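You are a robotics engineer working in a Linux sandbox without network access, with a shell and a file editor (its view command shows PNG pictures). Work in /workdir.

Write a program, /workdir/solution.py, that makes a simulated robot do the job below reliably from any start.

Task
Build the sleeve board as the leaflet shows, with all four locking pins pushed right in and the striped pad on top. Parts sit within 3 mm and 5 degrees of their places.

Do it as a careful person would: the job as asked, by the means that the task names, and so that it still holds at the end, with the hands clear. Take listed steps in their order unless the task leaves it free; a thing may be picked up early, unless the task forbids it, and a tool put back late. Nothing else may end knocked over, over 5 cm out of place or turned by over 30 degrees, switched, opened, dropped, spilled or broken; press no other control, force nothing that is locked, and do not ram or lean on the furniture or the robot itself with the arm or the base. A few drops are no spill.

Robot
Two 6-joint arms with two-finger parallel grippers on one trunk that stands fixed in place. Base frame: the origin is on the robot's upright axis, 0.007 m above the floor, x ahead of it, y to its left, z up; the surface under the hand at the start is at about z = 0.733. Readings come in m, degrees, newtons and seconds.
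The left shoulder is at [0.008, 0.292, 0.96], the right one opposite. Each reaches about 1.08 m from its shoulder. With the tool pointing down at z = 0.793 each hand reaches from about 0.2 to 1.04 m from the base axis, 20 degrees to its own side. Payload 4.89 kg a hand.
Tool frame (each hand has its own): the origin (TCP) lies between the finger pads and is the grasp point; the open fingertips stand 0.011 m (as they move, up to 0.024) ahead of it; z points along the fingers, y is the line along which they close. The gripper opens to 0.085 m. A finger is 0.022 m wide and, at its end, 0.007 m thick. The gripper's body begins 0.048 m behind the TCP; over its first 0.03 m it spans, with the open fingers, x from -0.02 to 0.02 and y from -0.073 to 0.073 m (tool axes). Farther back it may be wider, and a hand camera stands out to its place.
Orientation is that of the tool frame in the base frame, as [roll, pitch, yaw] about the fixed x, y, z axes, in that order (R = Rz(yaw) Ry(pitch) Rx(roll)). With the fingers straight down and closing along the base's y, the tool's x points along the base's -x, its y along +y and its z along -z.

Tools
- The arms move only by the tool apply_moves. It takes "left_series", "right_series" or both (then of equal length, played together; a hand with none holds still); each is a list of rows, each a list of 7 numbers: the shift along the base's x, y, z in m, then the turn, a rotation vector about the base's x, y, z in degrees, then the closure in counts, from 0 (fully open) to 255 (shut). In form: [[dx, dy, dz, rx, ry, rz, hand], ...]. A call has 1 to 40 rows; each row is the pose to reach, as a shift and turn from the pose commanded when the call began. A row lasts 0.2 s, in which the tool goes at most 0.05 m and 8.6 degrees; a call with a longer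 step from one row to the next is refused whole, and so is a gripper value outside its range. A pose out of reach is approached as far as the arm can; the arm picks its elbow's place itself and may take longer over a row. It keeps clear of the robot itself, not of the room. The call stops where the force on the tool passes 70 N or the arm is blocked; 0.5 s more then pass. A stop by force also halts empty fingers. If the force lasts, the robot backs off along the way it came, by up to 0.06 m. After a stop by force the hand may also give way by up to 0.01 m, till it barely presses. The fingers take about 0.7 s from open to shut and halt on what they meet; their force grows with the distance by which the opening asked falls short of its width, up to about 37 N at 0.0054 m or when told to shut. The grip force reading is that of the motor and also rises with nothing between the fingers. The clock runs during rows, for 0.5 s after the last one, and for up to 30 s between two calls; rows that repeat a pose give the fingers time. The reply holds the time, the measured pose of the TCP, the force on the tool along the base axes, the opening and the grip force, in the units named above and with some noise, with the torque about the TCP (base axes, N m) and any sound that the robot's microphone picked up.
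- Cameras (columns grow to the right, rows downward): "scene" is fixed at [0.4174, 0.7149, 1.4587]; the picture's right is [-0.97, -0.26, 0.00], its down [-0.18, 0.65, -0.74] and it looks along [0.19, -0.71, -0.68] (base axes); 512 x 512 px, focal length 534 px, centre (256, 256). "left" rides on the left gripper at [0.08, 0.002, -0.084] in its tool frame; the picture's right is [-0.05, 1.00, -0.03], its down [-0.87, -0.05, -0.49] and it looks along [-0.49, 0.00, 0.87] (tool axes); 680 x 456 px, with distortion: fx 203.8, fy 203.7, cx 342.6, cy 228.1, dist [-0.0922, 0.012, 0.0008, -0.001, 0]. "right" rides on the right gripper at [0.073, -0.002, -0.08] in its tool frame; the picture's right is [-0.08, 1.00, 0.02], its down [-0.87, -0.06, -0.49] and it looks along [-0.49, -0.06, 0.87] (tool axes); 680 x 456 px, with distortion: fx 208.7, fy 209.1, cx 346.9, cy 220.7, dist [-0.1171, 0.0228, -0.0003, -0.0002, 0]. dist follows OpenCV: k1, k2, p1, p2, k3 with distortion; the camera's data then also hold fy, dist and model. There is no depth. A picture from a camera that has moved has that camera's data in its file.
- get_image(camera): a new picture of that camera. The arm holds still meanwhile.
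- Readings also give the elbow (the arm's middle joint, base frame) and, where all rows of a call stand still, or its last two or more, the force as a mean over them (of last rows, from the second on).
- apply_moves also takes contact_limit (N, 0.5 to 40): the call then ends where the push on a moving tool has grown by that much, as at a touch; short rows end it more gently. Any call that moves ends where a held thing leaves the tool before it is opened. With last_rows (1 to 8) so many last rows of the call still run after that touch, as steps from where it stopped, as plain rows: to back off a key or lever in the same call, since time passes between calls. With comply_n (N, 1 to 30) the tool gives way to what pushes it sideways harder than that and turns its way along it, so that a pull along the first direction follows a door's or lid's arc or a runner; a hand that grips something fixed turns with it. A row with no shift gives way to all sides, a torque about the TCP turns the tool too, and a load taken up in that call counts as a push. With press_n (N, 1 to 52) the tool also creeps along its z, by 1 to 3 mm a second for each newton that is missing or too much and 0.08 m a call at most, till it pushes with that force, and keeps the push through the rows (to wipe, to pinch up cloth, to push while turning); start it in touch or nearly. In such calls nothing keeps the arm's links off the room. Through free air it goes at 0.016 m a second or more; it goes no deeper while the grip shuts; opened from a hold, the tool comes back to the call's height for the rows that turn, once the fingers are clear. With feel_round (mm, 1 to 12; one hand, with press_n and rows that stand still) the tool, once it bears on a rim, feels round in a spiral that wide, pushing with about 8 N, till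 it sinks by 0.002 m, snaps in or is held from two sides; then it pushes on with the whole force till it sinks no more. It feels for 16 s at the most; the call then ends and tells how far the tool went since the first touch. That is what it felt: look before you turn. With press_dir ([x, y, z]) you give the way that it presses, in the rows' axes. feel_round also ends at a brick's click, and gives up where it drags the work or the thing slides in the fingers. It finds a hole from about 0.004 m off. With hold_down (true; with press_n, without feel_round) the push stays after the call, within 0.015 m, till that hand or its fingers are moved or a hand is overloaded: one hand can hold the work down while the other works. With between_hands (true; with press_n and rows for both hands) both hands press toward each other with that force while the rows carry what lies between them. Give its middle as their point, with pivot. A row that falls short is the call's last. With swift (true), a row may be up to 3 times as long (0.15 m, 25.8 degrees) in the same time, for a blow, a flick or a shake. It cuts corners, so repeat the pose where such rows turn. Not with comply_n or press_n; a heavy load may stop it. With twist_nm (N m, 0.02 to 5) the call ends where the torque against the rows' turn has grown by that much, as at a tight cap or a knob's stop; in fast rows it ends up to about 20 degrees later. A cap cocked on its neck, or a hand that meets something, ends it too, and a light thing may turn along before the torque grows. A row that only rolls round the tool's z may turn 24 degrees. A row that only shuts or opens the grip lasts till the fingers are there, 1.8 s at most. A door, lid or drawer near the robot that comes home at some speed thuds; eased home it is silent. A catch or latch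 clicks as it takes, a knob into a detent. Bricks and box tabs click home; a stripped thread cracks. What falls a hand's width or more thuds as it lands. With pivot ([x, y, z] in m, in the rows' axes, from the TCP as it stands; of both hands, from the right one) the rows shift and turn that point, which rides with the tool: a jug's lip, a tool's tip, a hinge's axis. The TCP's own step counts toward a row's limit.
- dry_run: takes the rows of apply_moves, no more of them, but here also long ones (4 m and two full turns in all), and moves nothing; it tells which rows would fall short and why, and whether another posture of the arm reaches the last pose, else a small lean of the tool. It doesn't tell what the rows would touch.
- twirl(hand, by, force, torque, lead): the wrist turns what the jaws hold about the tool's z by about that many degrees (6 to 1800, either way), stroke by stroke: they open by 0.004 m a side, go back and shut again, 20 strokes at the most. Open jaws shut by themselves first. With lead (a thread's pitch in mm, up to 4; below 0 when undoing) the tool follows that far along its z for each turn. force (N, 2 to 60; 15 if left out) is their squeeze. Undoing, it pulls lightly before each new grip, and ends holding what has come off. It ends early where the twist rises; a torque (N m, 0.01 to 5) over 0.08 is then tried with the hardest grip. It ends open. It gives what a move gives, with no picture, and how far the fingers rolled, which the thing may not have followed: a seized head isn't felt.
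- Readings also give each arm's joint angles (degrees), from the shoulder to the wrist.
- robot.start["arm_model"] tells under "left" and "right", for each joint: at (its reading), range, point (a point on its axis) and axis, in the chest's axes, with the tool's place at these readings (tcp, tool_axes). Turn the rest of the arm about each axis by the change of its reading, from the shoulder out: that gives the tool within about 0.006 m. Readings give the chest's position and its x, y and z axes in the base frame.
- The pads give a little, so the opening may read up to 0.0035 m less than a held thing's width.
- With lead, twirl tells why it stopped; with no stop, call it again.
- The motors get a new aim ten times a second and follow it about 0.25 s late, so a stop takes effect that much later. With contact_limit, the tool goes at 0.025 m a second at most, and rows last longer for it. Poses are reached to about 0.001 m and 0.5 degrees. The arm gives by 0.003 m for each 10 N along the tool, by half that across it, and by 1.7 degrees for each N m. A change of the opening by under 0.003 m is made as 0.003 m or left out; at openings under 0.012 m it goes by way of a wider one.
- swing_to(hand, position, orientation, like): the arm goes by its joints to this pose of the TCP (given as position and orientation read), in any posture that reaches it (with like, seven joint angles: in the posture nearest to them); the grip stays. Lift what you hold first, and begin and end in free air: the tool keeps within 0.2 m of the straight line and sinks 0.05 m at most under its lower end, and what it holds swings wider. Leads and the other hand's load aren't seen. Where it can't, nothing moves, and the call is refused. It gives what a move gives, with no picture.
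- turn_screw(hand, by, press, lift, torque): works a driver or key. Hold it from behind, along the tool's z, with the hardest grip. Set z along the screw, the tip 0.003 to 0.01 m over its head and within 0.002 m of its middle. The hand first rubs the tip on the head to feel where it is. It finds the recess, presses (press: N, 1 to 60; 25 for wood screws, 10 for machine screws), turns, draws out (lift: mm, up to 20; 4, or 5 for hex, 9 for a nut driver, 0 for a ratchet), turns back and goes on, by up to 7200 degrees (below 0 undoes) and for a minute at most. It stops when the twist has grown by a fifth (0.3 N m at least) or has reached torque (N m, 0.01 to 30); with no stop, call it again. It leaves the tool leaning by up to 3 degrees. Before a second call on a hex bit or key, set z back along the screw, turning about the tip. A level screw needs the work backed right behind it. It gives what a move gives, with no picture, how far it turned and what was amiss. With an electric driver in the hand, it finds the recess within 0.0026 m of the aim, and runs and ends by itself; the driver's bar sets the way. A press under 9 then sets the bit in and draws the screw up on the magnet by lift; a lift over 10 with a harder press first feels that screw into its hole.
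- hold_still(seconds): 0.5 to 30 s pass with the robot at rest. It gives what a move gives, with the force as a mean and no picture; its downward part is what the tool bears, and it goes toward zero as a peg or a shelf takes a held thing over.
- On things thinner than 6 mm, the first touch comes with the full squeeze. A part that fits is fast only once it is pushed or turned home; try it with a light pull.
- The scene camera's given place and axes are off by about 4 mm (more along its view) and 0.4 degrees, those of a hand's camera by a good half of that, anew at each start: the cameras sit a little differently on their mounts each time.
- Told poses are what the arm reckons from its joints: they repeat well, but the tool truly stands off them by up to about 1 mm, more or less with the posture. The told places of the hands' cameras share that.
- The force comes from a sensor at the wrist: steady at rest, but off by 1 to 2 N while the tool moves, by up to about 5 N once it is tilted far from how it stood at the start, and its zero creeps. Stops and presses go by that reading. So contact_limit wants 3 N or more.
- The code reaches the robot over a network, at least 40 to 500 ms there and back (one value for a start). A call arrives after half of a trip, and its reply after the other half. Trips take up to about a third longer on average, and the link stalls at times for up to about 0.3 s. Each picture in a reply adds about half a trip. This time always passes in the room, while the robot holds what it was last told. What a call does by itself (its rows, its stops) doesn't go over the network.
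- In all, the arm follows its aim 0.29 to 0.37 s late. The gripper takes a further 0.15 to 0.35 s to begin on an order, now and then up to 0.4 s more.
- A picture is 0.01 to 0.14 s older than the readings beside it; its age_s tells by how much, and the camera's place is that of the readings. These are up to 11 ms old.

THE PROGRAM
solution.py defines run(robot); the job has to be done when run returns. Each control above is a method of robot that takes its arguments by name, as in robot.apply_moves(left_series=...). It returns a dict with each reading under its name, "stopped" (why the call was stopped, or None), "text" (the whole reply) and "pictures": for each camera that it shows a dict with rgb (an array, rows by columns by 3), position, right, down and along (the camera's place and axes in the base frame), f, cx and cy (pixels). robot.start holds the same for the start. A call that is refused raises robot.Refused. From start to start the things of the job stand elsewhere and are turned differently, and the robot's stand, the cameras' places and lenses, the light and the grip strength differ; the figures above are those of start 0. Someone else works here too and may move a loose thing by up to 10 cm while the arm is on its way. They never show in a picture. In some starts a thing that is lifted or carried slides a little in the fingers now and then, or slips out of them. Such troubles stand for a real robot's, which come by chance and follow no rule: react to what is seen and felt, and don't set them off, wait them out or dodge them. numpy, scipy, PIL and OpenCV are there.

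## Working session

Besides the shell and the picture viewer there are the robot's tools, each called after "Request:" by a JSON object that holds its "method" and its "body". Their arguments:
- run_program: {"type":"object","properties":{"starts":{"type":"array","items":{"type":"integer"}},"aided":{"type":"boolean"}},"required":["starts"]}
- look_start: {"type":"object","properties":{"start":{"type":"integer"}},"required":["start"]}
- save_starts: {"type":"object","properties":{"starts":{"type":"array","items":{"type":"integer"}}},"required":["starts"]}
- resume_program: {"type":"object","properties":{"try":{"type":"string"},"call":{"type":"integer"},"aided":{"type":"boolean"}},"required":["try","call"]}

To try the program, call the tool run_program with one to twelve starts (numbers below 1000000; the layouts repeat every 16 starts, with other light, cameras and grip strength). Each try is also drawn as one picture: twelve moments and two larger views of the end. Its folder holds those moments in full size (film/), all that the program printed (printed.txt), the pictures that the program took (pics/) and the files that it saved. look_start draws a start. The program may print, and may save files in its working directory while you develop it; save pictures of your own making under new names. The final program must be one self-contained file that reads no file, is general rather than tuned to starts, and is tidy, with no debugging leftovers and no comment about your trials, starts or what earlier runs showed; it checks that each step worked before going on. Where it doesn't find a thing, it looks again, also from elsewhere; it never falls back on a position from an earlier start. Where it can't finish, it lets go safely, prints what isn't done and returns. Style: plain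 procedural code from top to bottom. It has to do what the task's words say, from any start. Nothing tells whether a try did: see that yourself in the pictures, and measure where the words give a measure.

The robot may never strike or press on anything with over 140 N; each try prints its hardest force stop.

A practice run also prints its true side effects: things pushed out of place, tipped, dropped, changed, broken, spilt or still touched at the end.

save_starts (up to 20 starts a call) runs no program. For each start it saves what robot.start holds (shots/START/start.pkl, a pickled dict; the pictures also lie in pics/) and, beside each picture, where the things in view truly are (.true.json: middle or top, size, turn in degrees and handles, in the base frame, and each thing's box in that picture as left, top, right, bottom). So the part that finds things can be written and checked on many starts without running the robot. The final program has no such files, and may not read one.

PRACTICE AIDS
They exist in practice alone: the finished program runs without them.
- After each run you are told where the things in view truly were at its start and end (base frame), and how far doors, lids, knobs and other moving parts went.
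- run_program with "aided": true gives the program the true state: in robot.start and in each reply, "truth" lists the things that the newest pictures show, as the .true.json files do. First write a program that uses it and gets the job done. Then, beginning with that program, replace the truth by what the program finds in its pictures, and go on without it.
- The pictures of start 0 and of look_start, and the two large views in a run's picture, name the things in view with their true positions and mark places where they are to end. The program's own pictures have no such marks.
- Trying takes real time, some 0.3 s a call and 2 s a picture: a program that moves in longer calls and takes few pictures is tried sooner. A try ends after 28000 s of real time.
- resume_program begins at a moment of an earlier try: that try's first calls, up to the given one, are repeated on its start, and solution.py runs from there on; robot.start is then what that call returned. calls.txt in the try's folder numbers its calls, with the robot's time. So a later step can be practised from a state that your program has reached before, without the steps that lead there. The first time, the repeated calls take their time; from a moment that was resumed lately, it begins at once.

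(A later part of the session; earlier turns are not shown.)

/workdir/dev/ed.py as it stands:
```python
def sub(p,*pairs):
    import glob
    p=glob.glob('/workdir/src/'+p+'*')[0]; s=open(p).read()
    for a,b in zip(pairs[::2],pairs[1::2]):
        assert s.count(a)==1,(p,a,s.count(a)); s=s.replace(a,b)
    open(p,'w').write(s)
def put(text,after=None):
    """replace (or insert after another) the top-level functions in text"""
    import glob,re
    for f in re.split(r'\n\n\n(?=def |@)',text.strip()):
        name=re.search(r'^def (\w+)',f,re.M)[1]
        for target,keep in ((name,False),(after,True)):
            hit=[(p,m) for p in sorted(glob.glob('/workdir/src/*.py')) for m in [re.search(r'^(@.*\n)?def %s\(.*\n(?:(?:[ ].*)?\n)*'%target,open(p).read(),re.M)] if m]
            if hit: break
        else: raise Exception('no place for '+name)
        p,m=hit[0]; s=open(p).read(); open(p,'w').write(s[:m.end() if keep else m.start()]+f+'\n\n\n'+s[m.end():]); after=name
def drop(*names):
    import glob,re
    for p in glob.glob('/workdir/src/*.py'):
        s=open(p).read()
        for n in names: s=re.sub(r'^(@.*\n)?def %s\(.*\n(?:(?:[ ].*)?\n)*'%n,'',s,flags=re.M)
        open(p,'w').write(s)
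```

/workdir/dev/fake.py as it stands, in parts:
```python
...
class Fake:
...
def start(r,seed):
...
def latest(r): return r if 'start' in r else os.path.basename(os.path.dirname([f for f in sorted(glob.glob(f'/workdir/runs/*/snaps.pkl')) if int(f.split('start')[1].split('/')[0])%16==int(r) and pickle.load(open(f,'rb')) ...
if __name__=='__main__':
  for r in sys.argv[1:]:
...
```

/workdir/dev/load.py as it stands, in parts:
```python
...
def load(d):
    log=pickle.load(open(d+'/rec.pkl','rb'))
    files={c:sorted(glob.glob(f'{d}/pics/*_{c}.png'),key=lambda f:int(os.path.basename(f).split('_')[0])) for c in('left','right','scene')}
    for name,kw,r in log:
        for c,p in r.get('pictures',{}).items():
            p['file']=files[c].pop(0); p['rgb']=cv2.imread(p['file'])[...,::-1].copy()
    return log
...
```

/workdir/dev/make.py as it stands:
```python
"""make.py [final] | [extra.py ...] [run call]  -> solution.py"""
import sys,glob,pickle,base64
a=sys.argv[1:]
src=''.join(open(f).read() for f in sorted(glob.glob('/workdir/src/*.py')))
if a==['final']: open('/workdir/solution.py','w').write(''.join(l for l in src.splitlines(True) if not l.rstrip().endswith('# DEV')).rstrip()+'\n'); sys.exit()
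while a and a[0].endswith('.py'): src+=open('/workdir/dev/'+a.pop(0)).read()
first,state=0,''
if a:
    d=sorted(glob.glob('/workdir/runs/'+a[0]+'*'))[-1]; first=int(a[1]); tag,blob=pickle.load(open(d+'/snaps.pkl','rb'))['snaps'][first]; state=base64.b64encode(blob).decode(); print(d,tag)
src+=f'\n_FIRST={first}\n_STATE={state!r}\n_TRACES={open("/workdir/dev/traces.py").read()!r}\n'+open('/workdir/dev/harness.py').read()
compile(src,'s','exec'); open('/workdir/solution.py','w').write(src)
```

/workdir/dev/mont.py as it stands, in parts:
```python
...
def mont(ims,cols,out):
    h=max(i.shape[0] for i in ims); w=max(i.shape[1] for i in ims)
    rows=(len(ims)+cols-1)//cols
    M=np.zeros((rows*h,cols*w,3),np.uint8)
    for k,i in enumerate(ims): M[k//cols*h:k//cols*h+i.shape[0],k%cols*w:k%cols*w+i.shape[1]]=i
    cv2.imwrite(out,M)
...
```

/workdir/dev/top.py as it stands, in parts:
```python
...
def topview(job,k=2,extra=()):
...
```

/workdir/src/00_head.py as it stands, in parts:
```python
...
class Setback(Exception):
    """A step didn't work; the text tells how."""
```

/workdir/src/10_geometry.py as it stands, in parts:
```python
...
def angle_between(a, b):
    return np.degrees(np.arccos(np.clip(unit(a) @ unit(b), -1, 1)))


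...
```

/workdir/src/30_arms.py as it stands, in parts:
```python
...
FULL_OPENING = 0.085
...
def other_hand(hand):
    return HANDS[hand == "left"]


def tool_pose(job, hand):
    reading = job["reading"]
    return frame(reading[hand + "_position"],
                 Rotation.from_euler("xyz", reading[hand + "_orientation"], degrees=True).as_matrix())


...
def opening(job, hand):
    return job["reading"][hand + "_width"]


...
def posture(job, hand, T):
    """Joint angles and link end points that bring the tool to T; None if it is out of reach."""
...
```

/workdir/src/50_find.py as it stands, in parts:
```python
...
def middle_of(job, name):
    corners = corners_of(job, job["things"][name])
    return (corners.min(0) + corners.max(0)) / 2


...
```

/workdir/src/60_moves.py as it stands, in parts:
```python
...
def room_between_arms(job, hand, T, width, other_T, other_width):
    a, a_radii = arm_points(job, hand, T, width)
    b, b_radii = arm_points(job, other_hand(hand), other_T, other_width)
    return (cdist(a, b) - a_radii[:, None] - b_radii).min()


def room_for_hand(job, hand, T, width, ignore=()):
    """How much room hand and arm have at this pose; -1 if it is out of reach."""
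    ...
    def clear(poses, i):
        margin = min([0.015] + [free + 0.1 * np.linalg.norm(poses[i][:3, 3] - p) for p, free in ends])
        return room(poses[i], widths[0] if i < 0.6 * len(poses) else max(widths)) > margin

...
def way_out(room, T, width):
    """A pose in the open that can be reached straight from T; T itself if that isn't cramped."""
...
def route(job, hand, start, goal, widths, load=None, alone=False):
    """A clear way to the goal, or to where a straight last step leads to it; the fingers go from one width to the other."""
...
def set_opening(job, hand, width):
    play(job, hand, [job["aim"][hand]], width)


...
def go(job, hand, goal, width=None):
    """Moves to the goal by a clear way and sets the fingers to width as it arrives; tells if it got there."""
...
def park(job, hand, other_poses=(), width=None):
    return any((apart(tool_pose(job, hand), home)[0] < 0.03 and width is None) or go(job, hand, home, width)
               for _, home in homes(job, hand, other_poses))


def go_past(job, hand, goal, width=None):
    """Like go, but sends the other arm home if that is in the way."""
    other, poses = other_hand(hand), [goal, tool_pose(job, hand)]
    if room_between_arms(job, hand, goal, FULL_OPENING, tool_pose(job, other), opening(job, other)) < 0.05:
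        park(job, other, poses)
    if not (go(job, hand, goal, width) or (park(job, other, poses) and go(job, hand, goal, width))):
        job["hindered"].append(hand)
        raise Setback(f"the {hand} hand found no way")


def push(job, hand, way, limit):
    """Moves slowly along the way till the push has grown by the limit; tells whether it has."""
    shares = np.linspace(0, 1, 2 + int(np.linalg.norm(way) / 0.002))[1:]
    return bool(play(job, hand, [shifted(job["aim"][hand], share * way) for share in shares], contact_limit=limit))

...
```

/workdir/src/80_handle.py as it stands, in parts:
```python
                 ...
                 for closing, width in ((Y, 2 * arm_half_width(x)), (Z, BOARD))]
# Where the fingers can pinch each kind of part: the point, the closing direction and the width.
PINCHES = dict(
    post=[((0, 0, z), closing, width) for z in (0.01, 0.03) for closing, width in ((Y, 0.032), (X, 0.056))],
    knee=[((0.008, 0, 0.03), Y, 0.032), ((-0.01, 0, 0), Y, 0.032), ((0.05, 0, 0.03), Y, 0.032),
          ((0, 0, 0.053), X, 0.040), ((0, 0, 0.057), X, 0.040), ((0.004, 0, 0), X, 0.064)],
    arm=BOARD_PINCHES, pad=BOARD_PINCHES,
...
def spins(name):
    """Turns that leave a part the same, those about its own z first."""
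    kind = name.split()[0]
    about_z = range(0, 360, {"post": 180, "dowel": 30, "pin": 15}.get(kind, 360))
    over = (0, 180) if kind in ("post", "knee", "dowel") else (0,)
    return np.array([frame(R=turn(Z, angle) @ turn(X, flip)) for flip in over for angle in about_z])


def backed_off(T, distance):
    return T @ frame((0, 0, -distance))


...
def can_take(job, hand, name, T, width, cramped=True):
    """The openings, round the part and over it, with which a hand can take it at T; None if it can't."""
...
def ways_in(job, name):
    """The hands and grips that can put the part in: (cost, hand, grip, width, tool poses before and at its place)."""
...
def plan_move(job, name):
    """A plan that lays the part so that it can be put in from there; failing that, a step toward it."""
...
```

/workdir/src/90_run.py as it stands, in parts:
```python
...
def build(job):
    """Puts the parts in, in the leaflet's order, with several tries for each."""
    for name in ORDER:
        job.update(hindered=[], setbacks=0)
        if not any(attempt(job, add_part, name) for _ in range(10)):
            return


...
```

```bash
cd /workdir; cat src/50_find.py
```

```text
# ---------------------------------------------------------------- finding things

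AREA = np.array([[0.18, -0.85], [1.25, 0.85]])
MAP_CELL = 0.005
COLOUR = dict(pad="stripes", pin="red")
ON_ITS_SIDE = turn(X, 90)
LIES = dict(base=[np.eye(3)], arm=[np.eye(3)], pad=[np.eye(3)], holder=[np.eye(3)], rest=[np.eye(3)],
            post=[np.eye(3), ON_ITS_SIDE, turn(Y, 90)],
            knee=[turn(Y, 13.7), turn(Y, -5), ON_ITS_SIDE, turn(Y, -90), turn(Y, 90)],
            pin=[turn(Y, 95.4)], dowel=[np.eye(3), turn(Y, 90)])


def grid(cell, z):
    xs, ys = (np.arange(low, high, cell) for low, high in AREA.T)
    return np.stack(np.meshgrid(xs, ys, [z], indexing="ij"), -1)[:, :, 0]


def to_map(points):
    return (np.asarray(points)[..., 1::-1] - AREA[0, ::-1]) / MAP_CELL


def silhouette(job, view, thing, pieces=slice(None)):
    T = inverse(camera_pose(job, view)) @ thing["T"]
    return outline_mask(view, [place(T, piece * job["scale"])
                               for piece in SHAPES[thing["kind"]]["pieces"][pieces]]) > 0


def unexplained(job, view):
    """The pixels that show neither the fingers nor a thing that is already found."""
    covered = np.zeros(view["free"].shape, np.uint8)
    for thing in job["things"].values():
        covered |= silhouette(job, view, thing)
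    return (view["free"] > 0) & (cv2.dilate(covered, np.ones((3, 3), np.uint8)) == 0)


def votes(job, views, masks, colour, points):
    """The share of the views that show this colour at each point, and how well it is seen."""
    agreed, seen = np.zeros((2,) + points.shape[:-1], np.float32)
    for view, mask in zip(views, masks):
        distance = np.linalg.norm(points - view["told"][:3, 3], axis=-1)
        near = distance < 0.65
        pixels, shown = project(job, view, points[near])
        weight = shown * pixel_values(mask, pixels) * (0.4 / np.maximum(distance[near], 0.2)) ** 2
        seen[near] += weight
        agreed[near] += weight * pixel_values(view["colours"][colour], pixels)
    return agreed / (seen + 0.1), seen


def distance_to(job, thing, points):
    """A lower bound of each point's distance from the thing; below 0 inside it."""
    local = place(inverse(thing["T"]), points) / job["scale"]
    shape = SHAPES[thing["kind"]]
    distance = np.maximum(shape["corners"].min(0) - local, local - shape["corners"].max(0)).max(-1)
    near = distance < 0.05
    distance[near] = np.min([(local[near] @ solid[:, :3].T + solid[:, 3]).max(-1)
                             for solid in shape["solids"]], 0)
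    return distance * job["scale"]


def corners_of(job, thing):
    return place(thing["T"], SHAPES[thing["kind"]]["corners"] * job["scale"])


def middle_of(job, name):
    corners = corners_of(job, job["things"][name])
    return (corners.min(0) + corners.max(0)) / 2


def lose(job, name):
    """Forgets a part's pose, but for the spot near which to look for it."""
    job["lost"][name] = middle_of(job, name)
    del job["things"][name]


def work(job):
    """The parts that are put together so far, the uppermost wooden board first."""
    return sorted(job["built"], key=lambda name: name != "arm")


def beds(job, kind, cells, on_things):
    """Where a thing may lie: (height over the table, its turn, the cells of that surface)."""
    found = [(0.003 * (kind == "base"), lie, on_map(job["bare" if kind == "dowel" else "top"], cells))
             for lie in LIES[kind]]
    for thing in job["things"].values():
        top = corners_of(job, thing)[:, 2].max()
        if thing["kind"] == "rest" and kind == "pin":
            over = distance_to(job, thing, cells + Z * (job["table"] + 0.002)) < 0.01
            found = [(level, lie, area & ~over) for level, lie, area in found]
            found.append((REST_LEDGE * job["scale"], turn(Y, 90), over))
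        elif on_things and thing["kind"] not in ("pin", "dowel"):
            over = distance_to(job, thing, cells + Z * (top - 0.005)) < 0.3 * SHAPES[kind]["radius"]
            found += [(top - job["table"], lie, over) for lie in LIES[kind]]
    return found


def guesses(job, views, kind, on_things=False):
    """Rough poses at which blobs of the right colour and cross-section lie."""
    shape, colour = SHAPES[kind], COLOUR.get(kind, "wood")
    body = (shape["pieces"][0] if kind == "pin" else shape["corners"]) * job["scale"]
    cell = 0.004 if np.ptp(body, axis=0).max() > 0.05 else 0.002
    masks = [view["free"] > 0 if kind == "pin" else unexplained(job, view) for view in views]
    found = []
    for level, lie, area in beds(job, kind, grid(cell, 0), on_things):
        low, high = (body @ lie.T).min(0), (body @ lie.T).max(0)
        lying = frame(np.r_[-(low + high)[:2] / 2, job["table"] + level - low[2]], lie)
        tall = high[2] - low[2]
        heights = job["table"] + level + tall * np.array([0.35, 0.75] if tall > 0.05 else [0.7])
        half = int(np.linalg.norm((high - low)[:2]) / 2 / cell) + 5
        steps = np.arange(-half, half + 1) * cell
        layers = []
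        for z in heights:
            spots = box(steps, steps, (z,)).reshape(len(steps), len(steps), 3)
            gap = distance_to(job, dict(kind=kind, T=lying), spots)
            if cell < 0.004:
                gap = np.linalg.norm(spots[..., :2], axis=2) - (high - low)[:2].mean() / 2
            inner, outer = gap < 0, (gap > cell) & (gap < 3.5 * cell)
            layers.append((votes(job, views, masks, colour, grid(cell, z))[0] ** 2,
                           (inner / inner.sum() - outer / outer.sum()).astype(np.float32)))
        yaws = np.arange(0, 360, 360 if cell < 0.004 else 3 if half > 30 else 8)
        best, best_yaw = np.zeros((2,) + layers[0][0].shape, np.float32)
        for yaw in yaws:
            spin = cv2.getRotationMatrix2D((half, half), float(yaw), 1)
            score = sum(cv2.filter2D(layer, -1, cv2.warpAffine(pattern, spin, pattern.shape))
                        for layer, pattern in layers) / len(layers)
            best_yaw[score > best] = yaw
            best = np.maximum(best, score)
        best *= area
        peaks = np.argwhere((best == ndimage.maximum_filter(best, 9)) & (best > 0.15))
        for i, j in sorted(peaks, key=lambda at: -best[tuple(at)])[:6]:
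            spot = np.r_[AREA[0] + cell * np.array([i, j]), 0]
            found.append((best[i, j], frame(spot, turn(Z, best_yaw[i, j])), lying))
    found.sort(key=lambda guess: -guess[0])
    return [guess for guess in found[:14] if guess[0] > 0.6 * found[0][0]]


def edge_scores(job, views, kind, poses, blur=0.7):
    """For each pose, roughly how well the shape's edges match those in the views."""
    shape, poses = SHAPES[kind], np.array(poses)
    some = slice(None, None, 1 + shape["sharp"].sum() // 200)
    local = shape["points"][some] * job["scale"]
    axes = poses[:, :3, :3].transpose(0, 2, 1)
    points, along = local @ axes + poses[:, None, :3, 3], shape["along"][some] @ axes
    total, count = np.zeros((2, len(poses)))
    for view in views:
        eyes = (axes @ (camera_pose(job, view)[:3, 3] - poses[:, :3, 3])[..., None])[..., 0]
        front1, front2 = (eyes @ shape[n][some].T > (local * shape[n][some]).sum(1) for n in ("n1", "n2"))
        facing = np.nonzero((front1 != front2) | (front1 & shape["sharp"][some]))
        pixels, shown = project(job, view, points[facing])
        u, v = unit(project(job, view, points[facing] + 1e-4 * along[facing])[0] - pixels).T
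        edges = view["pad_edges" if kind == "pad" else "edges"][blur]
        match = (pixel_values(edges, pixels) * np.c_[v * v - u * u, -2 * u * v]).sum(1)
        total += np.bincount(facing[0], match * shown, len(poses))
        count += np.bincount(facing[0], shown, len(poses))
    return total / np.maximum(count, 0.8 * np.median(count) + 1)


def search(job, views, group, tries=120):
    """Brings a group near the best match of its first thing, from farther off than a fit can."""
    thing, pivot = job["things"][group["names"][0]], group["pivot"]
    chance = np.random.default_rng(0)
    kept = np.zeros((1, 6))
    for width, blur in ((1.0, 3), (0.4, 3), (0.2, 1.5), (0.08, 1.5), (0.04, 0.7)):
        steps = kept[chance.integers(len(kept), size=tries)]
        steps = np.r_[kept, steps + width * group["spread"] * chance.normal(size=steps.shape)]
        changes = np.tile(np.eye(4), (len(steps), 1, 1))
        changes[:, :3, 3], changes[:, :3, :3] = steps[:, :3], Rotation.from_rotvec(steps[:, 3:]).as_matrix()
        changes = pivot @ changes @ inverse(pivot)
        order = np.argsort(-edge_scores(job, views, thing["kind"], changes @ thing["T"], blur))
        kept = steps[order[:tries // 20]]
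    move_things(job, group["names"], changes[order[0]])


def likeness(job, views, *names, coloured_share=0.7):
    """How well edges and colours in the views agree with the poses of these things, from 0 to 1."""
    edged, coloured = [], []
    for view, name in itertools.product(views, names):
        thing = job["things"][name]
        shiny = thing["kind"] == "pin"
        points, along = visible_edges(job, view, name)
        if len(points):
            offsets, contrast = edge_offsets(view, *edge_normals(job, view, points, along), 3)
            edged += list((abs(offsets) < 1 + shiny) & (contrast > 7))
            shown = silhouette(job, view, thing, slice(1 if shiny else None)) & (view["free"] > 0)
            coloured += list(view["colours"][COLOUR.get(thing["kind"], "wood")][shown][::3])
    return sum(edged) / max(len(edged), 10) * min(1.0, (sum(coloured) + 1) / (coloured_share * len(coloured) + 1))


def sharpness(job, views, name):
    """How strong and how near the views' edges are along those of a thing, from 0 to 1."""
    marks = []
    for view in views:
        points, along = visible_edges(job, view, name)
        if len(points):
            offsets, contrast = edge_offsets(view, *edge_normals(job, view, points, along), 1.5)
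            marks += list(np.exp(-offsets ** 2 / 3) * np.clip((contrast - 1.5 * view["grain"]) / 8, 0, 1))
    return sum(marks) / max(len(marks), 22)


def refit(job, views, group):
    """Fits a group to the views, with a search if need be; leaves it as it was if they don't show it."""
    thing = job["things"][group["names"][0]]
    before, tried = thing["T"], []
    for wide in (False, True):
        if wide:
            search(job, views, group)
        fit(job, views, [dict(group, pivot=thing["T"] @ inverse(before) @ group["pivot"])])
        tried.append((likeness(job, views, *group["names"], coloured_share=0.3) - 0.05 * wide, thing["T"]))
        move_things(job, group["names"], before @ inverse(thing["T"]))
        if tried[-1][0] > 0.85:
            break
    quality, T = max(tried, key=lambda result: result[0])
    say('   refit', group['names'][0], len(views), [round(t[0], 2) for t in tried], diff(before, T))  # DEV
    if quality > 0.55:
        move_things(job, group["names"], T @ inverse(before))
    return quality > 0.55


def fit_pad_ends(job, views):
    """Shifts the pad along its length to where its ends match best, since a stripe can pass for an end."""
    pad = job["things"]["pad"]
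    start, tried = pad["T"], []
    for shift in np.arange(-0.012, 0.013, 0.003):
        pad["T"] = start @ frame(shift * X)
        fit(job, views, [freedom(["pad"], pad["T"], (0.002, 0.0005, 0.002), 0.5)], (4, 3, 2, 2))
        tried.append((sharpness(job, views, "pad") - abs(shift), pad["T"]))
    pad["T"] = max(tried, key=lambda result: result[0])[1]


def refit_held(job, views, hand):
    """Fits the part in a hand, where it may have slid or swivelled; tells whether the views show it."""
    name, tool = job["load"][hand][0], tool_pose(job, hand)
    thing, pads = job["things"][name], tool @ frame((0, 0, 0.012))
    expected, tried = thing["T"], []
    sliding, twisting = ((0.004, 0.0003, 0.004), (0.4, 7, 0.4)), ((0.01, 0.001, 0.005), (4, 15, 7))
    starts = [(0, 0, sliding), (0.03, 0, sliding), (0.1, 0, twisting)]
    for doubt, swivel, play_room in starts + [(0.04, -16, sliding), (0.04, 16, sliding)] * (name in PINS):
        thing["T"] = pads @ frame(R=turn(Y, swivel)) @ inverse(pads) @ expected
        if doubt:
            search(job, views, freedom([name], pads, *play_room))
        fit(job, views, [freedom([name], thing["T"] @ inverse(expected) @ pads, *play_room)],
            (4, 3, 2, 2) if doubt else (6, 4, 3, 2, 2))
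        if likeness(job, views, name, coloured_share=0) > 0.55:
            tried.append((sharpness(job, views, name) - doubt * (1 + 2 * (name in DOWELS)), thing["T"]))
    thing["T"] = max(tried, key=lambda result: result[0], default=(0, expected))[1]
    if tried and name == "pad":
        fit_pad_ends(job, views)
    say('   held', name, len(views), np.array([t[0] for t in tried]) * 100, diff(expected, thing["T"]))  # DEV
    return bool(tried)


def views_of(job, views, thing, count=4):
    """The nearest views that show a thing; a small one mustn't be hidden behind others in them."""
    small = thing["kind"] in ("pin", "dowel")
    points = place(thing["T"], SHAPES[thing["kind"]]["pieces"][0] * job["scale"] * small)
    others = [other for other in job["things"].values() if small and other is not thing and other["kind"] != "rest"]
    showing = []
    for view in views:
        eye, shown = view["told"][:3, 3], project(job, view, points)[1]
        for other in others:
            shown &= ~hidden_by(job, other, eye, points)
        if shown.mean() > 0.7:
            showing.append((np.linalg.norm(eye - points[0]), view))
    return [view for _, view in sorted(showing, key=lambda option: option[0])[:count]]


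def overlaps(job, thing):
    """Whether a thing at this pose would lie inside another one."""
    shape = SHAPES[thing["kind"]]
    core = place(thing["T"], [shape["pieces"][0].mean(0) * job["scale"]])
    edges = place(thing["T"], shape["points"] * job["scale"])
    return any(distance_to(job, other, core)[0] < 0 or (name in job["built"] and distance_to(job, other, edges).min() < -0.004)
               for name, other in job["things"].items() if other is not thing)


def let_lean(job, views, name):
    """Tilts a part against the things next to it, where that suits the views better than lying level."""
    thing = job["things"][name]
    shape, level = SHAPES[thing["kind"]], thing["T"]
    size = np.ptp(shape["corners"], axis=0)
    tilts = np.minimum(np.degrees(0.035 / np.sqrt(size @ size - size ** 2)), 15)
    pivot = frame(shape["pieces"][0].mean(0) * job["scale"])
    tried = [(sharpness(job, views, name) + 0.07, level)]
    for rise in (0, 0.01, 0.025) if room_for_thing(job, name, level) < 0.01 else ():
        thing["T"] = shifted(level, rise * Z)
        search(job, views, freedom([name], thing["T"] @ pivot, 0.003 + 0.02 * size.max(), tilts), 400)
        fit(job, views, [freedom([name], thing["T"] @ pivot, 0.005, 5)], (4, 3, 2, 2))
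        room = min(room_for_thing(job, name, thing["T"]), corners_of(job, thing)[:, 2].min() - job["table"])
        if abs(room) < 0.004:
            tried.append((sharpness(job, views, name), thing["T"]))
    thing["T"] = max(tried, key=lambda result: result[0])[1]


def guesses_on_top(job, views, kind):
    """Rough poses on top of the flat things, where a wooden part shows by its edges alone."""
    plain = []
    for view in views:
        known = np.zeros(view["free"].shape, np.uint8)
        for name in job["things"]:
            u, v = np.rint(project(job, view, visible_edges(job, view, name)[0])[0]).astype(int).T
            known[v, u] = 1
        plain.append(dict(view, edges={1.5: view["edges"][1.5] * (cv2.dilate(known, np.ones((7, 7))) == 0)[..., None]}))
    found, chance = [], np.random.default_rng(0)
    for name, lie in itertools.product(job["things"].keys() & {"base", "arm", "holder", "rest"}, LIES[kind]):
        support = job["things"][name]
        top = corners_of(job, support)[:, 2].max()
        cells = grid(0.002, top - 0.004)
        cells = chance.choice(cells[distance_to(job, support, cells) < 0], 12000) * (1, 1, 0)
        spots = np.array([frame(cell, turn(Z, chance.uniform(0, 360))) for cell in cells])
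        body = SHAPES[kind]["corners"] * job["scale"] @ lie.T
        lying = frame(np.r_[-body.mean(0)[:2], top - body[:, 2].min()], lie)
        scores = np.concatenate([edge_scores(job, views_of(job, plain, support, 7), kind, some @ lying, 1.5)
                                 for some in np.split(spots, 12)])
        for _ in range(3):
            found.append((0.3, spots[scores.argmax()], lying))
            scores[np.linalg.norm(cells - cells[scores.argmax()], axis=1) < 0.012] = 0
    return found


def best_match(job, views, name, guessed, fallen):
    """The thing at the guessed pose that suits the views best once it is fitted; None if none does."""
    kind = name.split()[0]
    long, small = SHAPES[kind]["radius"] > 0.15, kind in ("pin", "dowel")
    best = (0.6, None)
    for score, spot, lying in guessed:
        close = views_of(job, views, dict(kind=kind, T=spot @ lying), 3 + fallen)
        if best[0] > 1 + 0.7 * fallen or len(close) < 1 + small:
            continue
        yaws = np.arange(0, 360, {"pin": 3, "dowel": 45, "post": 360}.get(kind, 180))
        poses = [spot @ frame(R=turn(Z, yaw)) @ lying for yaw in yaws]
        for T in [poses[edge_scores(job, close, kind, poses, 1.5).argmax()]] if small else poses:
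            thing = job["things"][name] = dict(kind=kind, T=T)
            search(job, close, freedom([name], spot, (0.002, 0.002, 0) if small else (0.015, 0.008, 0),
                                       (0, 0, 2 if long else 10)))
            fit(job, close, [resting(job, [name])], (4, 3, 2))
            if fallen and kind != "dowel":
                let_lean(job, close, name)
            quality = likeness(job, close, name) + 0.5 * (score - 0.4)
            if fallen and quality > 0.6:
                quality += sharpness(job, close, name)
            if quality > best[0] and not overlaps(job, thing):
                best = (quality, thing)
            del job["things"][name]
    return best[1]


def find(job, views, name, fallen=False):
    """Looks for a thing anywhere in the views; enters it in the job's things if it is there.

    A fallen part may also lie on other things or lean on them."""
    kind = name.split()[0]
    job["things"].pop(name, None)
    thing = best_match(job, views, name, guesses(job, views, kind, fallen and kind != "dowel"), fallen)
    if not thing and fallen and len(views) > 3 and kind in ("post", "knee", "dowel"):
        thing = best_match(job, views, name, guesses_on_top(job, views, kind), fallen)
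    if thing:
        job["things"][name] = thing
        if fallen: say('   found', name, len(views), middle_of(job, name) * 1000, thing['T'][2, :3] * 57.3)  # DEV
    return bool(thing)


def behind_front_edge(bare):
    """The cells behind the straight line along which most columns of the map begin."""
    rows, columns = np.indices(bare.shape)
    first = bare & (bare.cumsum(0) == 1) & (rows > 4)
    lines = []
    for slope in np.arange(-0.3, 0.3, 0.01):
        offsets = rows[first] - slope * columns[first]
        support = (abs(offsets[:, None] - offsets) < 1.5).sum(1)
        lines += [(support[i], offsets[i], slope) for i in np.argsort(-support)[:1]]
    _, offset, slope = max(lines, default=(0, 0, 0))
    return rows >= offset + slope * columns


def map_table(job, views):
    """Maps the bare table, its outline, and a bound on the height of what else stands there."""
    cells = grid(MAP_CELL, job["table"])
    share, seen = votes(job, views, [unexplained(job, view) for view in views], "table", cells)
    bare = (share > 0.3) | job["bare"]
    for thing in job["things"].values():
        bare |= distance_to(job, thing, cells + 0.012 * Z) < 0.015
    bare = ndimage.binary_opening(ndimage.binary_closing(bare, iterations=2), iterations=2)
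    patches, _ = ndimage.label(bare)
    job["bare"] = patches == 1 + np.bincount(patches.ravel(), minlength=2)[1:].argmax()
    job["bare"] &= behind_front_edge(job["bare"])
    job["top"] = covered_by(cells[job["bare"]]) if job["bare"].any() else job["bare"]
    rows = np.arange(len(bare))[:, None]
    last_bare = np.maximum.accumulate(rows * job["bare"])
    job["clutter"] = np.clip(1.4 * (MAP_CELL * (rows - last_bare) - 0.008), 0, 0.28) * (last_bare > 0)


def on_map(layer, points):
    return pixel_values(layer, to_map(points))


def covered_by(points):
    """The cells of the map that lie between these points."""
    outline = cv2.convexHull(np.rint(to_map(points)).astype(np.int32))
    return cv2.fillConvexPoly(np.zeros(grid(MAP_CELL, 0).shape[:2], np.uint8), outline, 1) > 0


def find_base(job, views):
    """Finds the table's height, the kit's scale and the base board, which the rest builds on."""
    masks = [view["free"] > 0 for view in views]
    heights = job["table"] + np.arange(-0.03, 0.031, 0.003)
    discord = []
    for z in heights:
        share, seen = votes(job, views, masks, "table", grid(0.006, z + BOARD / 2))
        wood = votes(job, views, masks, "wood", grid(0.006, z + BOARD / 2))[0]
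        discord.append((share * wood * seen).sum() / seen.sum())
    job["table"] = heights[np.argmin(discord)]
    map_table(job, views)
    tried = []
    for job["scale"] in np.arange(0.88, 1.13, 0.04):
        tried += [(score, job["scale"]) for score, _, _ in guesses(job, views, "base")]
    job["scale"] = max(tried, default=(0, 1.0))[1]
    for _, spot, lying in guesses(job, views, "base")[:2]:
        before = {key: copy.deepcopy(job[key]) for key in ("scale", "table", "mount")}
        job["things"]["base"] = base = dict(kind="base", T=spot @ lying)
        search(job, views, freedom(["base"], spot, (0.01, 0.005, 0), (0, 0, 2)))
        fit(job, views, [resting(job, ["base"])], (10, 8, 6, 4), calibrate=True)
        poses = [base["T"], base["T"] @ frame(R=turn(Z, 180))]
        base["T"] = poses[edge_scores(job, views, "base", poses).argmax()]
        fit(job, views, [resting(job, ["base"])], (4, 3, 2), calibrate=True)
        if likeness(job, views, "base") > 0.65:
            return True
        job.update(before, things={})
    return False
```

```bash
cd /workdir/dev; export OPENBLAS_NUM_THREADS=1; python3 - <<E
from ed import *
sub('80','''# Where the fingers can pinch''','''TENON_PINCHES = [((0, 0, 0.053), X, 0.040), ((0, 0, 0.057), X, 0.040)]
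# Where the fingers can pinch''',
'''    post=[((0, 0, z), closing, width) for z in (0.01, 0.03) for closing, width in ((Y, 0.032), (X, 0.056))],
''','''    post=[((0, 0, 0.01), Y, 0.032), ((0, 0, 0.01), X, 0.056), ((0, 0, 0.03), Y, 0.032),
          ((0, 0, 0.03), X, 0.056), *TENON_PINCHES],
''',
'''          ((0, 0, 0.053), X, 0.040), ((0, 0, 0.057), X, 0.040), ((0.004, 0, 0), X, 0.064)],''','''          ((0.004, 0, 0), X, 0.064), *TENON_PINCHES],''')
E
python3 make.py; head -20 t1.py; (DROP=.3 SEEDS="[1,2]" timeout 560 python3 fake.py 1 3 5 7 > /tmp/f1.txt 2>&1 &  DROP=.3 SEEDS="[1,2]" timeout 560 python3 fake.py 9 11 13 15 > /tmp/f2.txt 2>&1; wait); cat /tmp/f1.txt /tmp/f2.txt
```

```text
import sys; sys.path.insert(0,'/workdir/dev')
from load import *; from mont import mont
exec(source())
np.set_printoptions(precision=2,suppress=True,linewidth=200)
KIND={'base board':'base','arm board':'arm','striped pad':'pad','straight post':'post','knee post':'knee','locking pin':'pin','dowel':'dowel','post holder':'holder','pin rest':'rest'}
def truth_things(tr,s):
    out={}
    for t in tr:
        k=KIND.get(t['name'])
        if not k: continue
        T=frame(t['centre'],turn(Z,t['yaw']))
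        if k in('base','arm','pad','holder','rest'): T[2,3]-=t['size'][2]/2
        if k=='knee': T=T@frame(R=turn(X,90) if t['tilt']>60 else turn(Y,t['tilt']))@frame([-.036*s,0,0])
        if k=='pin': T=T@frame(R=turn(X,-90))@frame([0,0,-.04*s])
        n=k if k not in('pin','dowel') else k+str(sum(a.startswith(k) for a in out))
        out[n]=dict(kind=k,T=T)
    return out
def setup(d):
    L=load(d); job=dict(mount={h:np.zeros(6) for h in HANDS},calibrated=set(),things={},table=.74,scale=1.,table_tint={h:[] for h in HANDS}); views=[]; tr={}
    job['shoulder']={h:np.array(L[0][2]['arm_model'][h]['point'][0])+L[0][2]['chest position'] for h in HANDS}
1 1 FAIL 100s y-0.55 x0.16 DROP; MOVE pt:l45; DROP; pt:l55; MOVE ke:l45; DROP x3; no hand can take pad x9
1 2 OK 49s y-0.55 x0.20 MOVE ke:l45; DROP; MOVE p2:r5; DROP x2
3 1 OK 61s y-0.68 x0.20 MOVE ke:l30; DROP; MOVE d1:r60
3 2 FAIL 169s y-0.63 x0.20 MOVE ke:l30; DROP; ke:r70; DROP x3; MOVE p3:r20; the right hand found no way; MOVE p3:r20; the right hand found no way; MOVE p3:l20; the left hand found no way; MOVE p3:l20; the left hand found no way; MOVE p3:r20; the right hand found no way; MOVE p3:l20; the
5 1 OK 52s y-0.57 x0.04 DROP; MOVE pt:l45; DROP; pt:l60; MOVE ke:l30
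5 2 FAIL 66s y-0.57 x0.12 DROP; MOVE pt:l45; noside post; MOVE ke:l30; MOVE ke:l45; DROP x2; no hand can take arm x9
57 1 OK 60s y-0.65 x0.20 DROP; ke:l70; DROP x2; MOVE p1:r5; DROP x2
57 2 OK 65s y-0.65 x0.20 DROP; MOVE pt:l45; DROP x3; ke:r70; DROP x4; MOVE p2:l5; DROP
1003 1 OK 36s y-0.59 x0.19 DROP x3
1003 2 FAIL 155s y-0.61 x0.21 DROP x2; MOVE ke:l45; DROP x2; MOVE d2:r0; noside dowel 2; MOVE d2:r0 x2; noside dowel 2; MOVE d2:r0; DROP x2; MOVE d2:r0 x2; noside dowel 2; MOVE d2:r0 x2; DROP
109 1 OK 137s y-0.60 x0.23 DROP x4; MOVE p3:l35; DROP x2; MOVE p3:l5; DROP; MOVE p3:l5; DROP x2; MOVE p4:r5; DROP
109 2 OK 50s y-0.60 x0.20 DROP; pt:l65; DROP x4; ke:l65; DROP x3
111 1 OK 40s y-0.65 x0.20 DROP; ke:l50; DROP x2
```

```bash
cd /workdir/dev; export OPENBLAS_NUM_THREADS=1; cat top.py | head -40; cat > fake3.py <<'E'
"""fake3.py layout:seed ... -> runs fake with DROP env, stores the job at the first real setback / failure in /tmp/f3_layout_seed.pkl"""
from fake import *
import copy
if __name__=='__main__':
  for a in sys.argv[1:]:
    r,seed=a.split(':'); r=latest(r); notes.clear(); job=start(r,int(seed)); snaps=[]
    _mount=M.mount
    def mount(job,n):
        snaps.append((n,len(notes),copy.deepcopy({k:v for k,v in job.items() if k!='robot'}),dict(kept))); return _mount(job,n)
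    M.mount=mount; M.build(job); M.mount=_mount
    pickle.dump((snaps,list(notes)),open('/tmp/f3_%s.pkl'%a.replace(':','_'),'wb')); print(a,len(job['secured']),notes,flush=True)
E
(DROP=.3 timeout 560 python3 fake3.py 1:1 3:2 > /tmp/f1.txt 2>&1 &  DROP=.3 timeout 560 python3 fake3.py 5:2 11:2 > /tmp/f2.txt 2>&1; wait); cat /tmp/f1.txt /tmp/f2.txt | cut -c1-900
```

```text
"""top view of a job"""
from at import *
def topview(job,k=2,extra=()):
    im=np.zeros(job['bare'].shape+(3,),np.uint8); im[job['bare']]=(90,110,90); im[...,2]=np.maximum(im[...,2],(job['clutter']>0)*np.clip(80+job['clutter']*1500,0,255))
    im=cv2.resize(im,None,fx=k,fy=k,interpolation=cv2.INTER_NEAREST)
    px=lambda p:np.rint((np.asarray(p)[...,1::-1]-AREA[0,::-1])/MAP_CELL*k+k/2).astype(np.int32)
    for n,t in job['things'].items():
        for pc in SHAPES[t['kind']]['pieces']:
            cv2.polylines(im,[cv2.convexHull(px(place(t['T'],pc*job['scale'])))],True,{'pin':(255,0,255),'base':(0,255,255),'dowel':(255,255,0)}.get(t['kind'],(255,255,255)),1)
    for n in PINS[:2]:
        g,w=goal_of(job,n); cv2.line(im,px(g[:3,3]),px(g[:3,3]-1.3*w),(0,255,0),1)
    for p in extra: cv2.circle(im,px(p),2,(255,128,0),-1)
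    return im[::-1,::-1][k*30:-k*15,k*40:-k*40].copy()
def truthjob(s):
    job,views,tr=setup(f'runs/006_start{s}'); job.update(bare=False,load={},built=['base'],lost={})
    b=[t for t in tr if t['name']=='base board'][0]; job['scale']=s0=b['size'][0]/.38; job['table']=b['foot_top_z'][0]
    job['things']={(k[:-1]+' '+str(int(k[-1])+1) if k[-1].isdigit() else k):v for k,v in truth_things(tr,s0).items()}
    for n in PINS:
        if n in job['things']: T=job['things'][n]['T']; job['things'][n]['T']=frame(T[:3,3],turn(Z,heading(T[:,2]))@turn(Y,90))
    map_table(job,views); return job,views
if __name__=='__main__':
    ims=[]
    for s in sys.argv[1:]:
        job,_=truthjob(s); pickle.dump(job,open(f'/workdir/v/job{s}.pkl','wb')); ims.append(topview(job))
    mont(ims,2,'/workdir/v/a.png')
1:1 9 ['pt:l0', 'DROP', '', 'MOVE pt:l45', 'pt:l0', 'DROP', '', 'pt:l55', 'MOVE ke:l45', 'DROP', '', 'ke:l14', 'p1:r15', 'DROP', '', 'p1:l10', 'p2:r15', 'am:l0', 'p3:r15', 'p4:r15', 'd1:r0', 'd2:r0', 'pd:l0', 'DROP', '', 'no hand can take pad', 'no hand can take pad', 'no hand can take pad', 'no hand can take pad', 'no hand can take pad', 'no hand can take pad', 'no hand can take pad', 'no hand can take pad', 'no hand can take pad']
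3:2 5 ['pt:l0', 'MOVE ke:l30', 'ke:l14', 'DROP', '', 'ke:r70', 'p1:r15', 'DROP', '', 'p1:r10', 'p2:r15', 'am:l25', 'DROP', '', 'am:r0', 'p3:r15', 'DROP', '', 'MOVE p3:r20', 'the right hand found no way', 'MOVE p3:r20', 'the right hand found no way', 'MOVE p3:l20', 'the left hand found no way', 'MOVE p3:l20', 'the left hand found no way', 'MOVE p3:r20', 'the right hand found no way', 'MOVE p3:l20', 'the left hand found no way', 'MOVE p3:r20', 'the right hand found no way', 'MOVE p3:l20', 'the left hand found no way', 'MOVE p3:r20', 'the right hand found no way']
5:2 4 ['pt:l0', 'DROP', '', 'MOVE pt:l45', 'noside post', 'pt:l0', 'MOVE ke:l30', 'MOVE ke:l45', 'ke:l14', 'DROP', '', 'ke:l5', 'p1:r10', 'p2:r15', 'am:l0', 'DROP', '', 'no hand can take arm', 'no hand can take arm', 'no hand can take arm', 'no hand can take arm', 'no hand can take arm', 'no hand can take arm', 'no hand can take arm', 'no hand can take arm', 'no hand can take arm']
11:2 8 ['pt:l0', 'ke:l5', 'DROP', '', 'ke:r5', 'DROP', '', 'MOVE ke:l45', 'ke:l14', 'p1:r15', 'p2:r15', 'DROP', '', 'p2:r10', 'am:l0', 'p3:r15', 'p4:r15', 'd1:r0', 'd2:r0', 'DROP', '', 'MOVE d2:r0', 'noside dowel 2', 'MOVE d2:r0', 'MOVE d2:r0', 'noside dowel 2', 'MOVE d2:r0', 'DROP', '', 'd2:r0', 'DROP', '', 'MOVE d2:r0', 'MOVE d2:r0', 'noside dowel 2', 'MOVE d2:r0', 'MOVE d2:r0', 'DROP', '']
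```

```bash
cd /workdir/dev; export OPENBLAS_NUM_THREADS=1; python3 - <<'E'
from top import *
ims=[]
for a,i in (('1_1',-2),('3_2',-2),('5_2',-2),('11_2',-3)):
    snaps,notes=pickle.load(open(f'/tmp/f3_{a}.pkl','rb')); n,k,job,kept=snaps[i]
    job['things'].setdefault(n,kept.get(n)); print(a,n,middle_of(job,n))
    ims.append(topview(job,3,[middle_of(job,n)]))
mont(ims,2,'/workdir/v/a.png')
E
```

```text
1_1 pad [0.58 0.1  0.74]
3_2 pin 3 [ 0.74 -0.17  0.75]
5_2 arm [0.49 0.07 0.76]
11_2 dowel 2 [ 0.62 -0.37  0.74]
```

View /workdir/v/a.png

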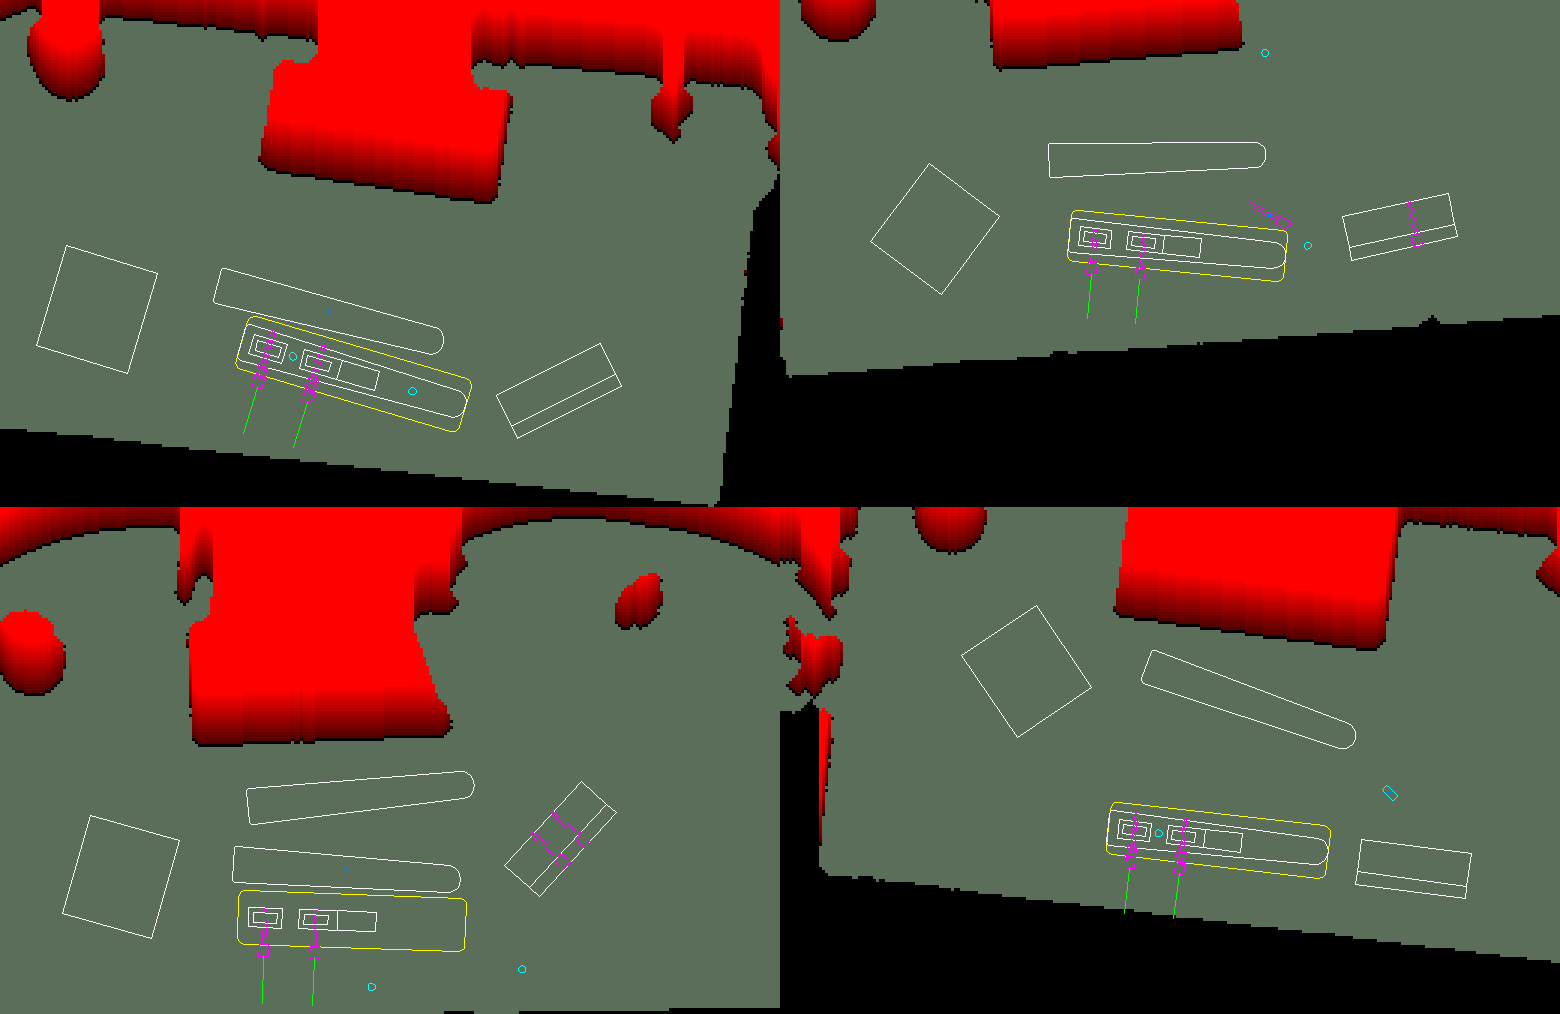

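```bash
cd /workdir/dev; export OPENBLAS_NUM_THREADS=1; cat drops.py; python3 drops.py 0 | grep -v ^028; cat jumps.py; ls ../runs | wc -l;  ls ../runs | tr '\n' ' '
```

```text
import pickle,glob,sys,numpy as np
np.set_printoptions(precision=3,suppress=True)
for d in sorted(glob.glob('/workdir/runs/'+sys.argv[1]+'*')):
    try: L=pickle.load(open(d+'/rec.pkl','rb'))
    except Exception: continue
    for i,(n,k,r) in enumerate(L):
        if 'left the tool' in (r.get('stopped') or ''):
            h=[x for x in k if x.endswith('series')][0][:-7]; rows=np.array(k[h+'_series']); p0=np.array([x[2] for x in L[:i] if 'clock' in x[2]][-1][h+'_position']); p1=np.array(r[h+'_position'])
            j=np.linalg.norm(rows[:,:3]-(p1-p0),axis=1).argmin()
            g=max(a for a in range(i) if L[a][2].get(h+'_grasp_force',0)<15)
            print(d[14:],i,h,'w',L[i-1][2].get(h+'_width'),'row',j,'of',len(rows),'from',p0,'moved',p1-p0,'since grip %.1f s'%(r['clock']-L[g+1][2]['clock']))
017_start0 69 right w 0.056 row 10 of 16 from [ 0.864 -0.099  0.786] moved [-0.122  0.022  0.139] since grip 5.0 s
019_start12 233 right w 0.0123 row 13 of 17 from [ 0.825 -0.425  0.814] moved [-0.184  0.2    0.124] since grip 5.9 s
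021_start13 216 right w 0.0129 row 4 of 18 from [ 0.799 -0.3    0.814] moved [-0.001  0.001  0.127] since grip 3.3 s
029_start109 257 left w 0.0568 row 6 of 17 from [0.728 0.023 0.797] moved [-0.     0.     0.174] since grip 4.8 s
029_start110 68 left w 0.04 row 2 of 4 from [0.606 0.241 0.776] moved [-0.   -0.    0.03] since grip 1.7 s
029_start111 66 left w 0.0325 row 6 of 33 from [0.791 0.404 0.867] moved [ 0.    -0.001  0.164] since grip 8.3 s
"""things that moved with no hand near"""
import sys,glob,pickle,numpy as np
for pre in sys.argv[1:]:
  for f in sorted(glob.glob('/workdir/runs/'+pre+'*/rec.pkl')):
    L=pickle.load(open(f,'rb')); seen={}; o=[]; grasped=[]
    for i,(n,k,x) in enumerate(L):
        for h in ('left','right'):
            if h+'_width' in x and x[h+'_grasp_force']>20 and x[h+'_width']>.004: grasped.append(np.array(x[h+'_position']))
        for t in x.get('truth',[]):
            nm=t['name']; c=np.array(t['centre'])
            if nm in('locking pin','dowel'):
                S=seen.setdefault(nm,[])
                if not any(np.linalg.norm(c-p)<.012 for p in S):
                    if len(S)>=(4 if nm[0]=='l' else 2) and not any(np.linalg.norm(c-g)<.05 for g in grasped): o.append((i,nm,c.round(3).tolist()))
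                    S.append(c)
                continue
            if nm in seen and np.linalg.norm(c-seen[nm])>.012 and not any(np.linalg.norm(c-g)<.06 for g in grasped): o.append((i,nm,((c-seen[nm])*1000).round().tolist()))
            seen[nm]=c
    ev=[(i,(x.get('stopped') or '')[-30:]) for i,(n,k,x) in enumerate(L) if 'left the' in (x.get('stopped') or '')]
    print(f.split('/')[-2],o[:5],ev)
67
002_start1 003_start1 004_start14 006_start0 006_start2 006_start3 006_start4 006_start5 006_start7 006_start8 006_start9 007_start0 008_start0 009_start0 010_start0 011_start0 012_start0 013_start0 014_start0 015_start0 016_start0 017_start0 018_start0 018_start2 018_start5 018_start8 019_start1 019_start10 019_start11 019_start12 019_start13 019_start2 019_start3 019_start4 019_start5 019_start6 019_start7 019_start9 020_start1 020_start3 020_start6 020_start9 021_start11 021_start13 021_start14 021_start15 022_start11 023_start1 023_start11 023_start4 023_start5 024_start1003 024_start2006 024_start26 024_start28 027_start2006 027_start26 027_start42 027_start66 028_start48 028_start55 028_start57 028_start60 029_start109 029_start110 029_start111 029_start120 
```

```bash
cd /workdir/dev; export OPENBLAS_NUM_THREADS=1; python3 - <<'E'
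from fake import *
snaps,notes_=pickle.load(open('/tmp/f3_3_2.pkl','rb')); n,k,job,kept_=snaps[-9]
job['things'].setdefault(n,kept_.get(n)); job['robot']=Fake(job); print(n,job['setbacks'])
p=plan_move(job,n); h=p['hand']; T=job['things'][n]['T']@p['grip']; o=can_take(job,h,n,T,p['width']); print(h,T,p['width'],o)
G=backed_off(T,.045); room=functools.partial(room_on_way,job,h)
print(room(G,o[1]),room(G,.085),opening(job,h), posture(job,h,G)[0])
B=way_out(room,G,o[1]); print(B[:3,3]-G[:3,3],room(B,o[1]),room(B,.085))
for w in (.085,o[1]): print(bool(route(job,h,job['aim'][h],G,(w,o[1]))))
E
```

```text
pin 3 1
right [[-0.47 -0.87 -0.17  0.74]
 [-0.81  0.5  -0.3  -0.17]
 [ 0.35 -0.   -0.94  0.77]
 [ 0.    0.    0.    1.  ]] 0.0057135617431702005 (np.float64(0.013713561743170202), np.float64(0.013713561743170202))
0.017258560302617566 -0.007079458485993329 0.0 [ 15.41  52.64  60.53  98.36 104.2  -42.86]
[0. 0. 0.] 0.017258560302617566 -0.007079458485993329
False
True
```

```bash
cd /workdir/dev; export OPENBLAS_NUM_THREADS=1; python3 - <<'E'
from ed import *
put('''
def go_past(job, hand, goal, width=None):
    """Like go, but sends the other arm home and sets the fingers beforehand if it has to."""
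    other, poses = other_hand(hand), [goal, tool_pose(job, hand)]
    if room_between_arms(job, hand, goal, FULL_OPENING, tool_pose(job, other), opening(job, other)) < 0.05:
        park(job, other, poses)
    if go(job, hand, goal, width):
        return
    park(job, other, poses)
    set_opening(job, hand, width)
    if not go(job, hand, goal):
        job["hindered"].append(hand)
        raise Setback(f"the {hand} hand found no way")
''')
E
python3 - <<'E'
from fake import *
snaps,notes_=pickle.load(open('/tmp/f3_11_2.pkl','rb')); n,k,job,kept_=snaps[-3]
job['things'].setdefault(n,kept_.get(n)); job['robot']=Fake(job); print(n,job['setbacks'],job['scale'])
ways=ways_in(job,n); L=job['things'][n]['T']; print(L, L[2,3]-job['table'])
import collections
print(collections.Counter((w[1],round(angle_between(w[2][:3,2],-Z))) for w in ways))
C=collections.defaultdict(list)
for cost,h,g,w,poses in ways:
    for T in L@spins(n)@g:
        if T[2,2]<-.3 and posture(job,h,T) and abs(T[2,1])<.1: C[h,round(angle_between(g[:3,2],-Z))].append((round(1000*room_for_hand(job,h,T,w,[n]),1),round(1000*room_for_hand(job,h,T,w+.022,[n]),1)))
for k,v in sorted(C.items()): print(k,set(v))
E
```

```text
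dowel 2 3 0.9700386977320208
[[ 0.   -0.71  0.71  0.62]
 [ 0.    0.71  0.71 -0.37]
 [-1.    0.    0.    0.74]
 [ 0.    0.    0.    1.  ]] 0.00582023218639216
Counter({('right', 5): 16, ('left', 5): 16, ('right', 10): 16, ('left', 10): 16, ('right', 15): 16, ('left', 15): 16, ('right', 20): 16, ('left', 20): 16, ('right', 25): 16, ('left', 25): 16, ('right', 30): 16, ('left', 30): 16, ('right', 35): 16, ('right', 40): 16, ('right', 45): 16, ('right', 50): 12, ('right', 0): 8, ('left', 0): 8, ('left', 35): 8, ('left', 40): 8, ('left', 45): 8, ('left', 50): 6})
('right', 20) {(np.float64(-20.7), np.float64(-20.7)), (np.float64(-69.6), np.float64(-69.6))}
('right', 25) {(np.float64(-10.5), np.float64(-10.5)), (np.float64(-58.7), np.float64(-58.7))}
('right', 30) {(np.float64(-8.8), np.float64(-8.3)), (np.float64(-47.2), np.float64(-47.2))}
('right', 35) {(np.float64(-8.9), np.float64(-8.3)), (np.float64(-35.3), np.float64(-35.3))}
('right', 40) {(np.float64(-8.8), np.float64(-8.1)), (np.float64(-23.1), np.float64(-23.1))}
('right', 45) {(np.float64(-10.6), np.float64(-10.6)), (np.float64(-8.6), np.float64(-7.9))}
('right', 50) {(np.float64(-8.3), np.float64(-7.5))}
```

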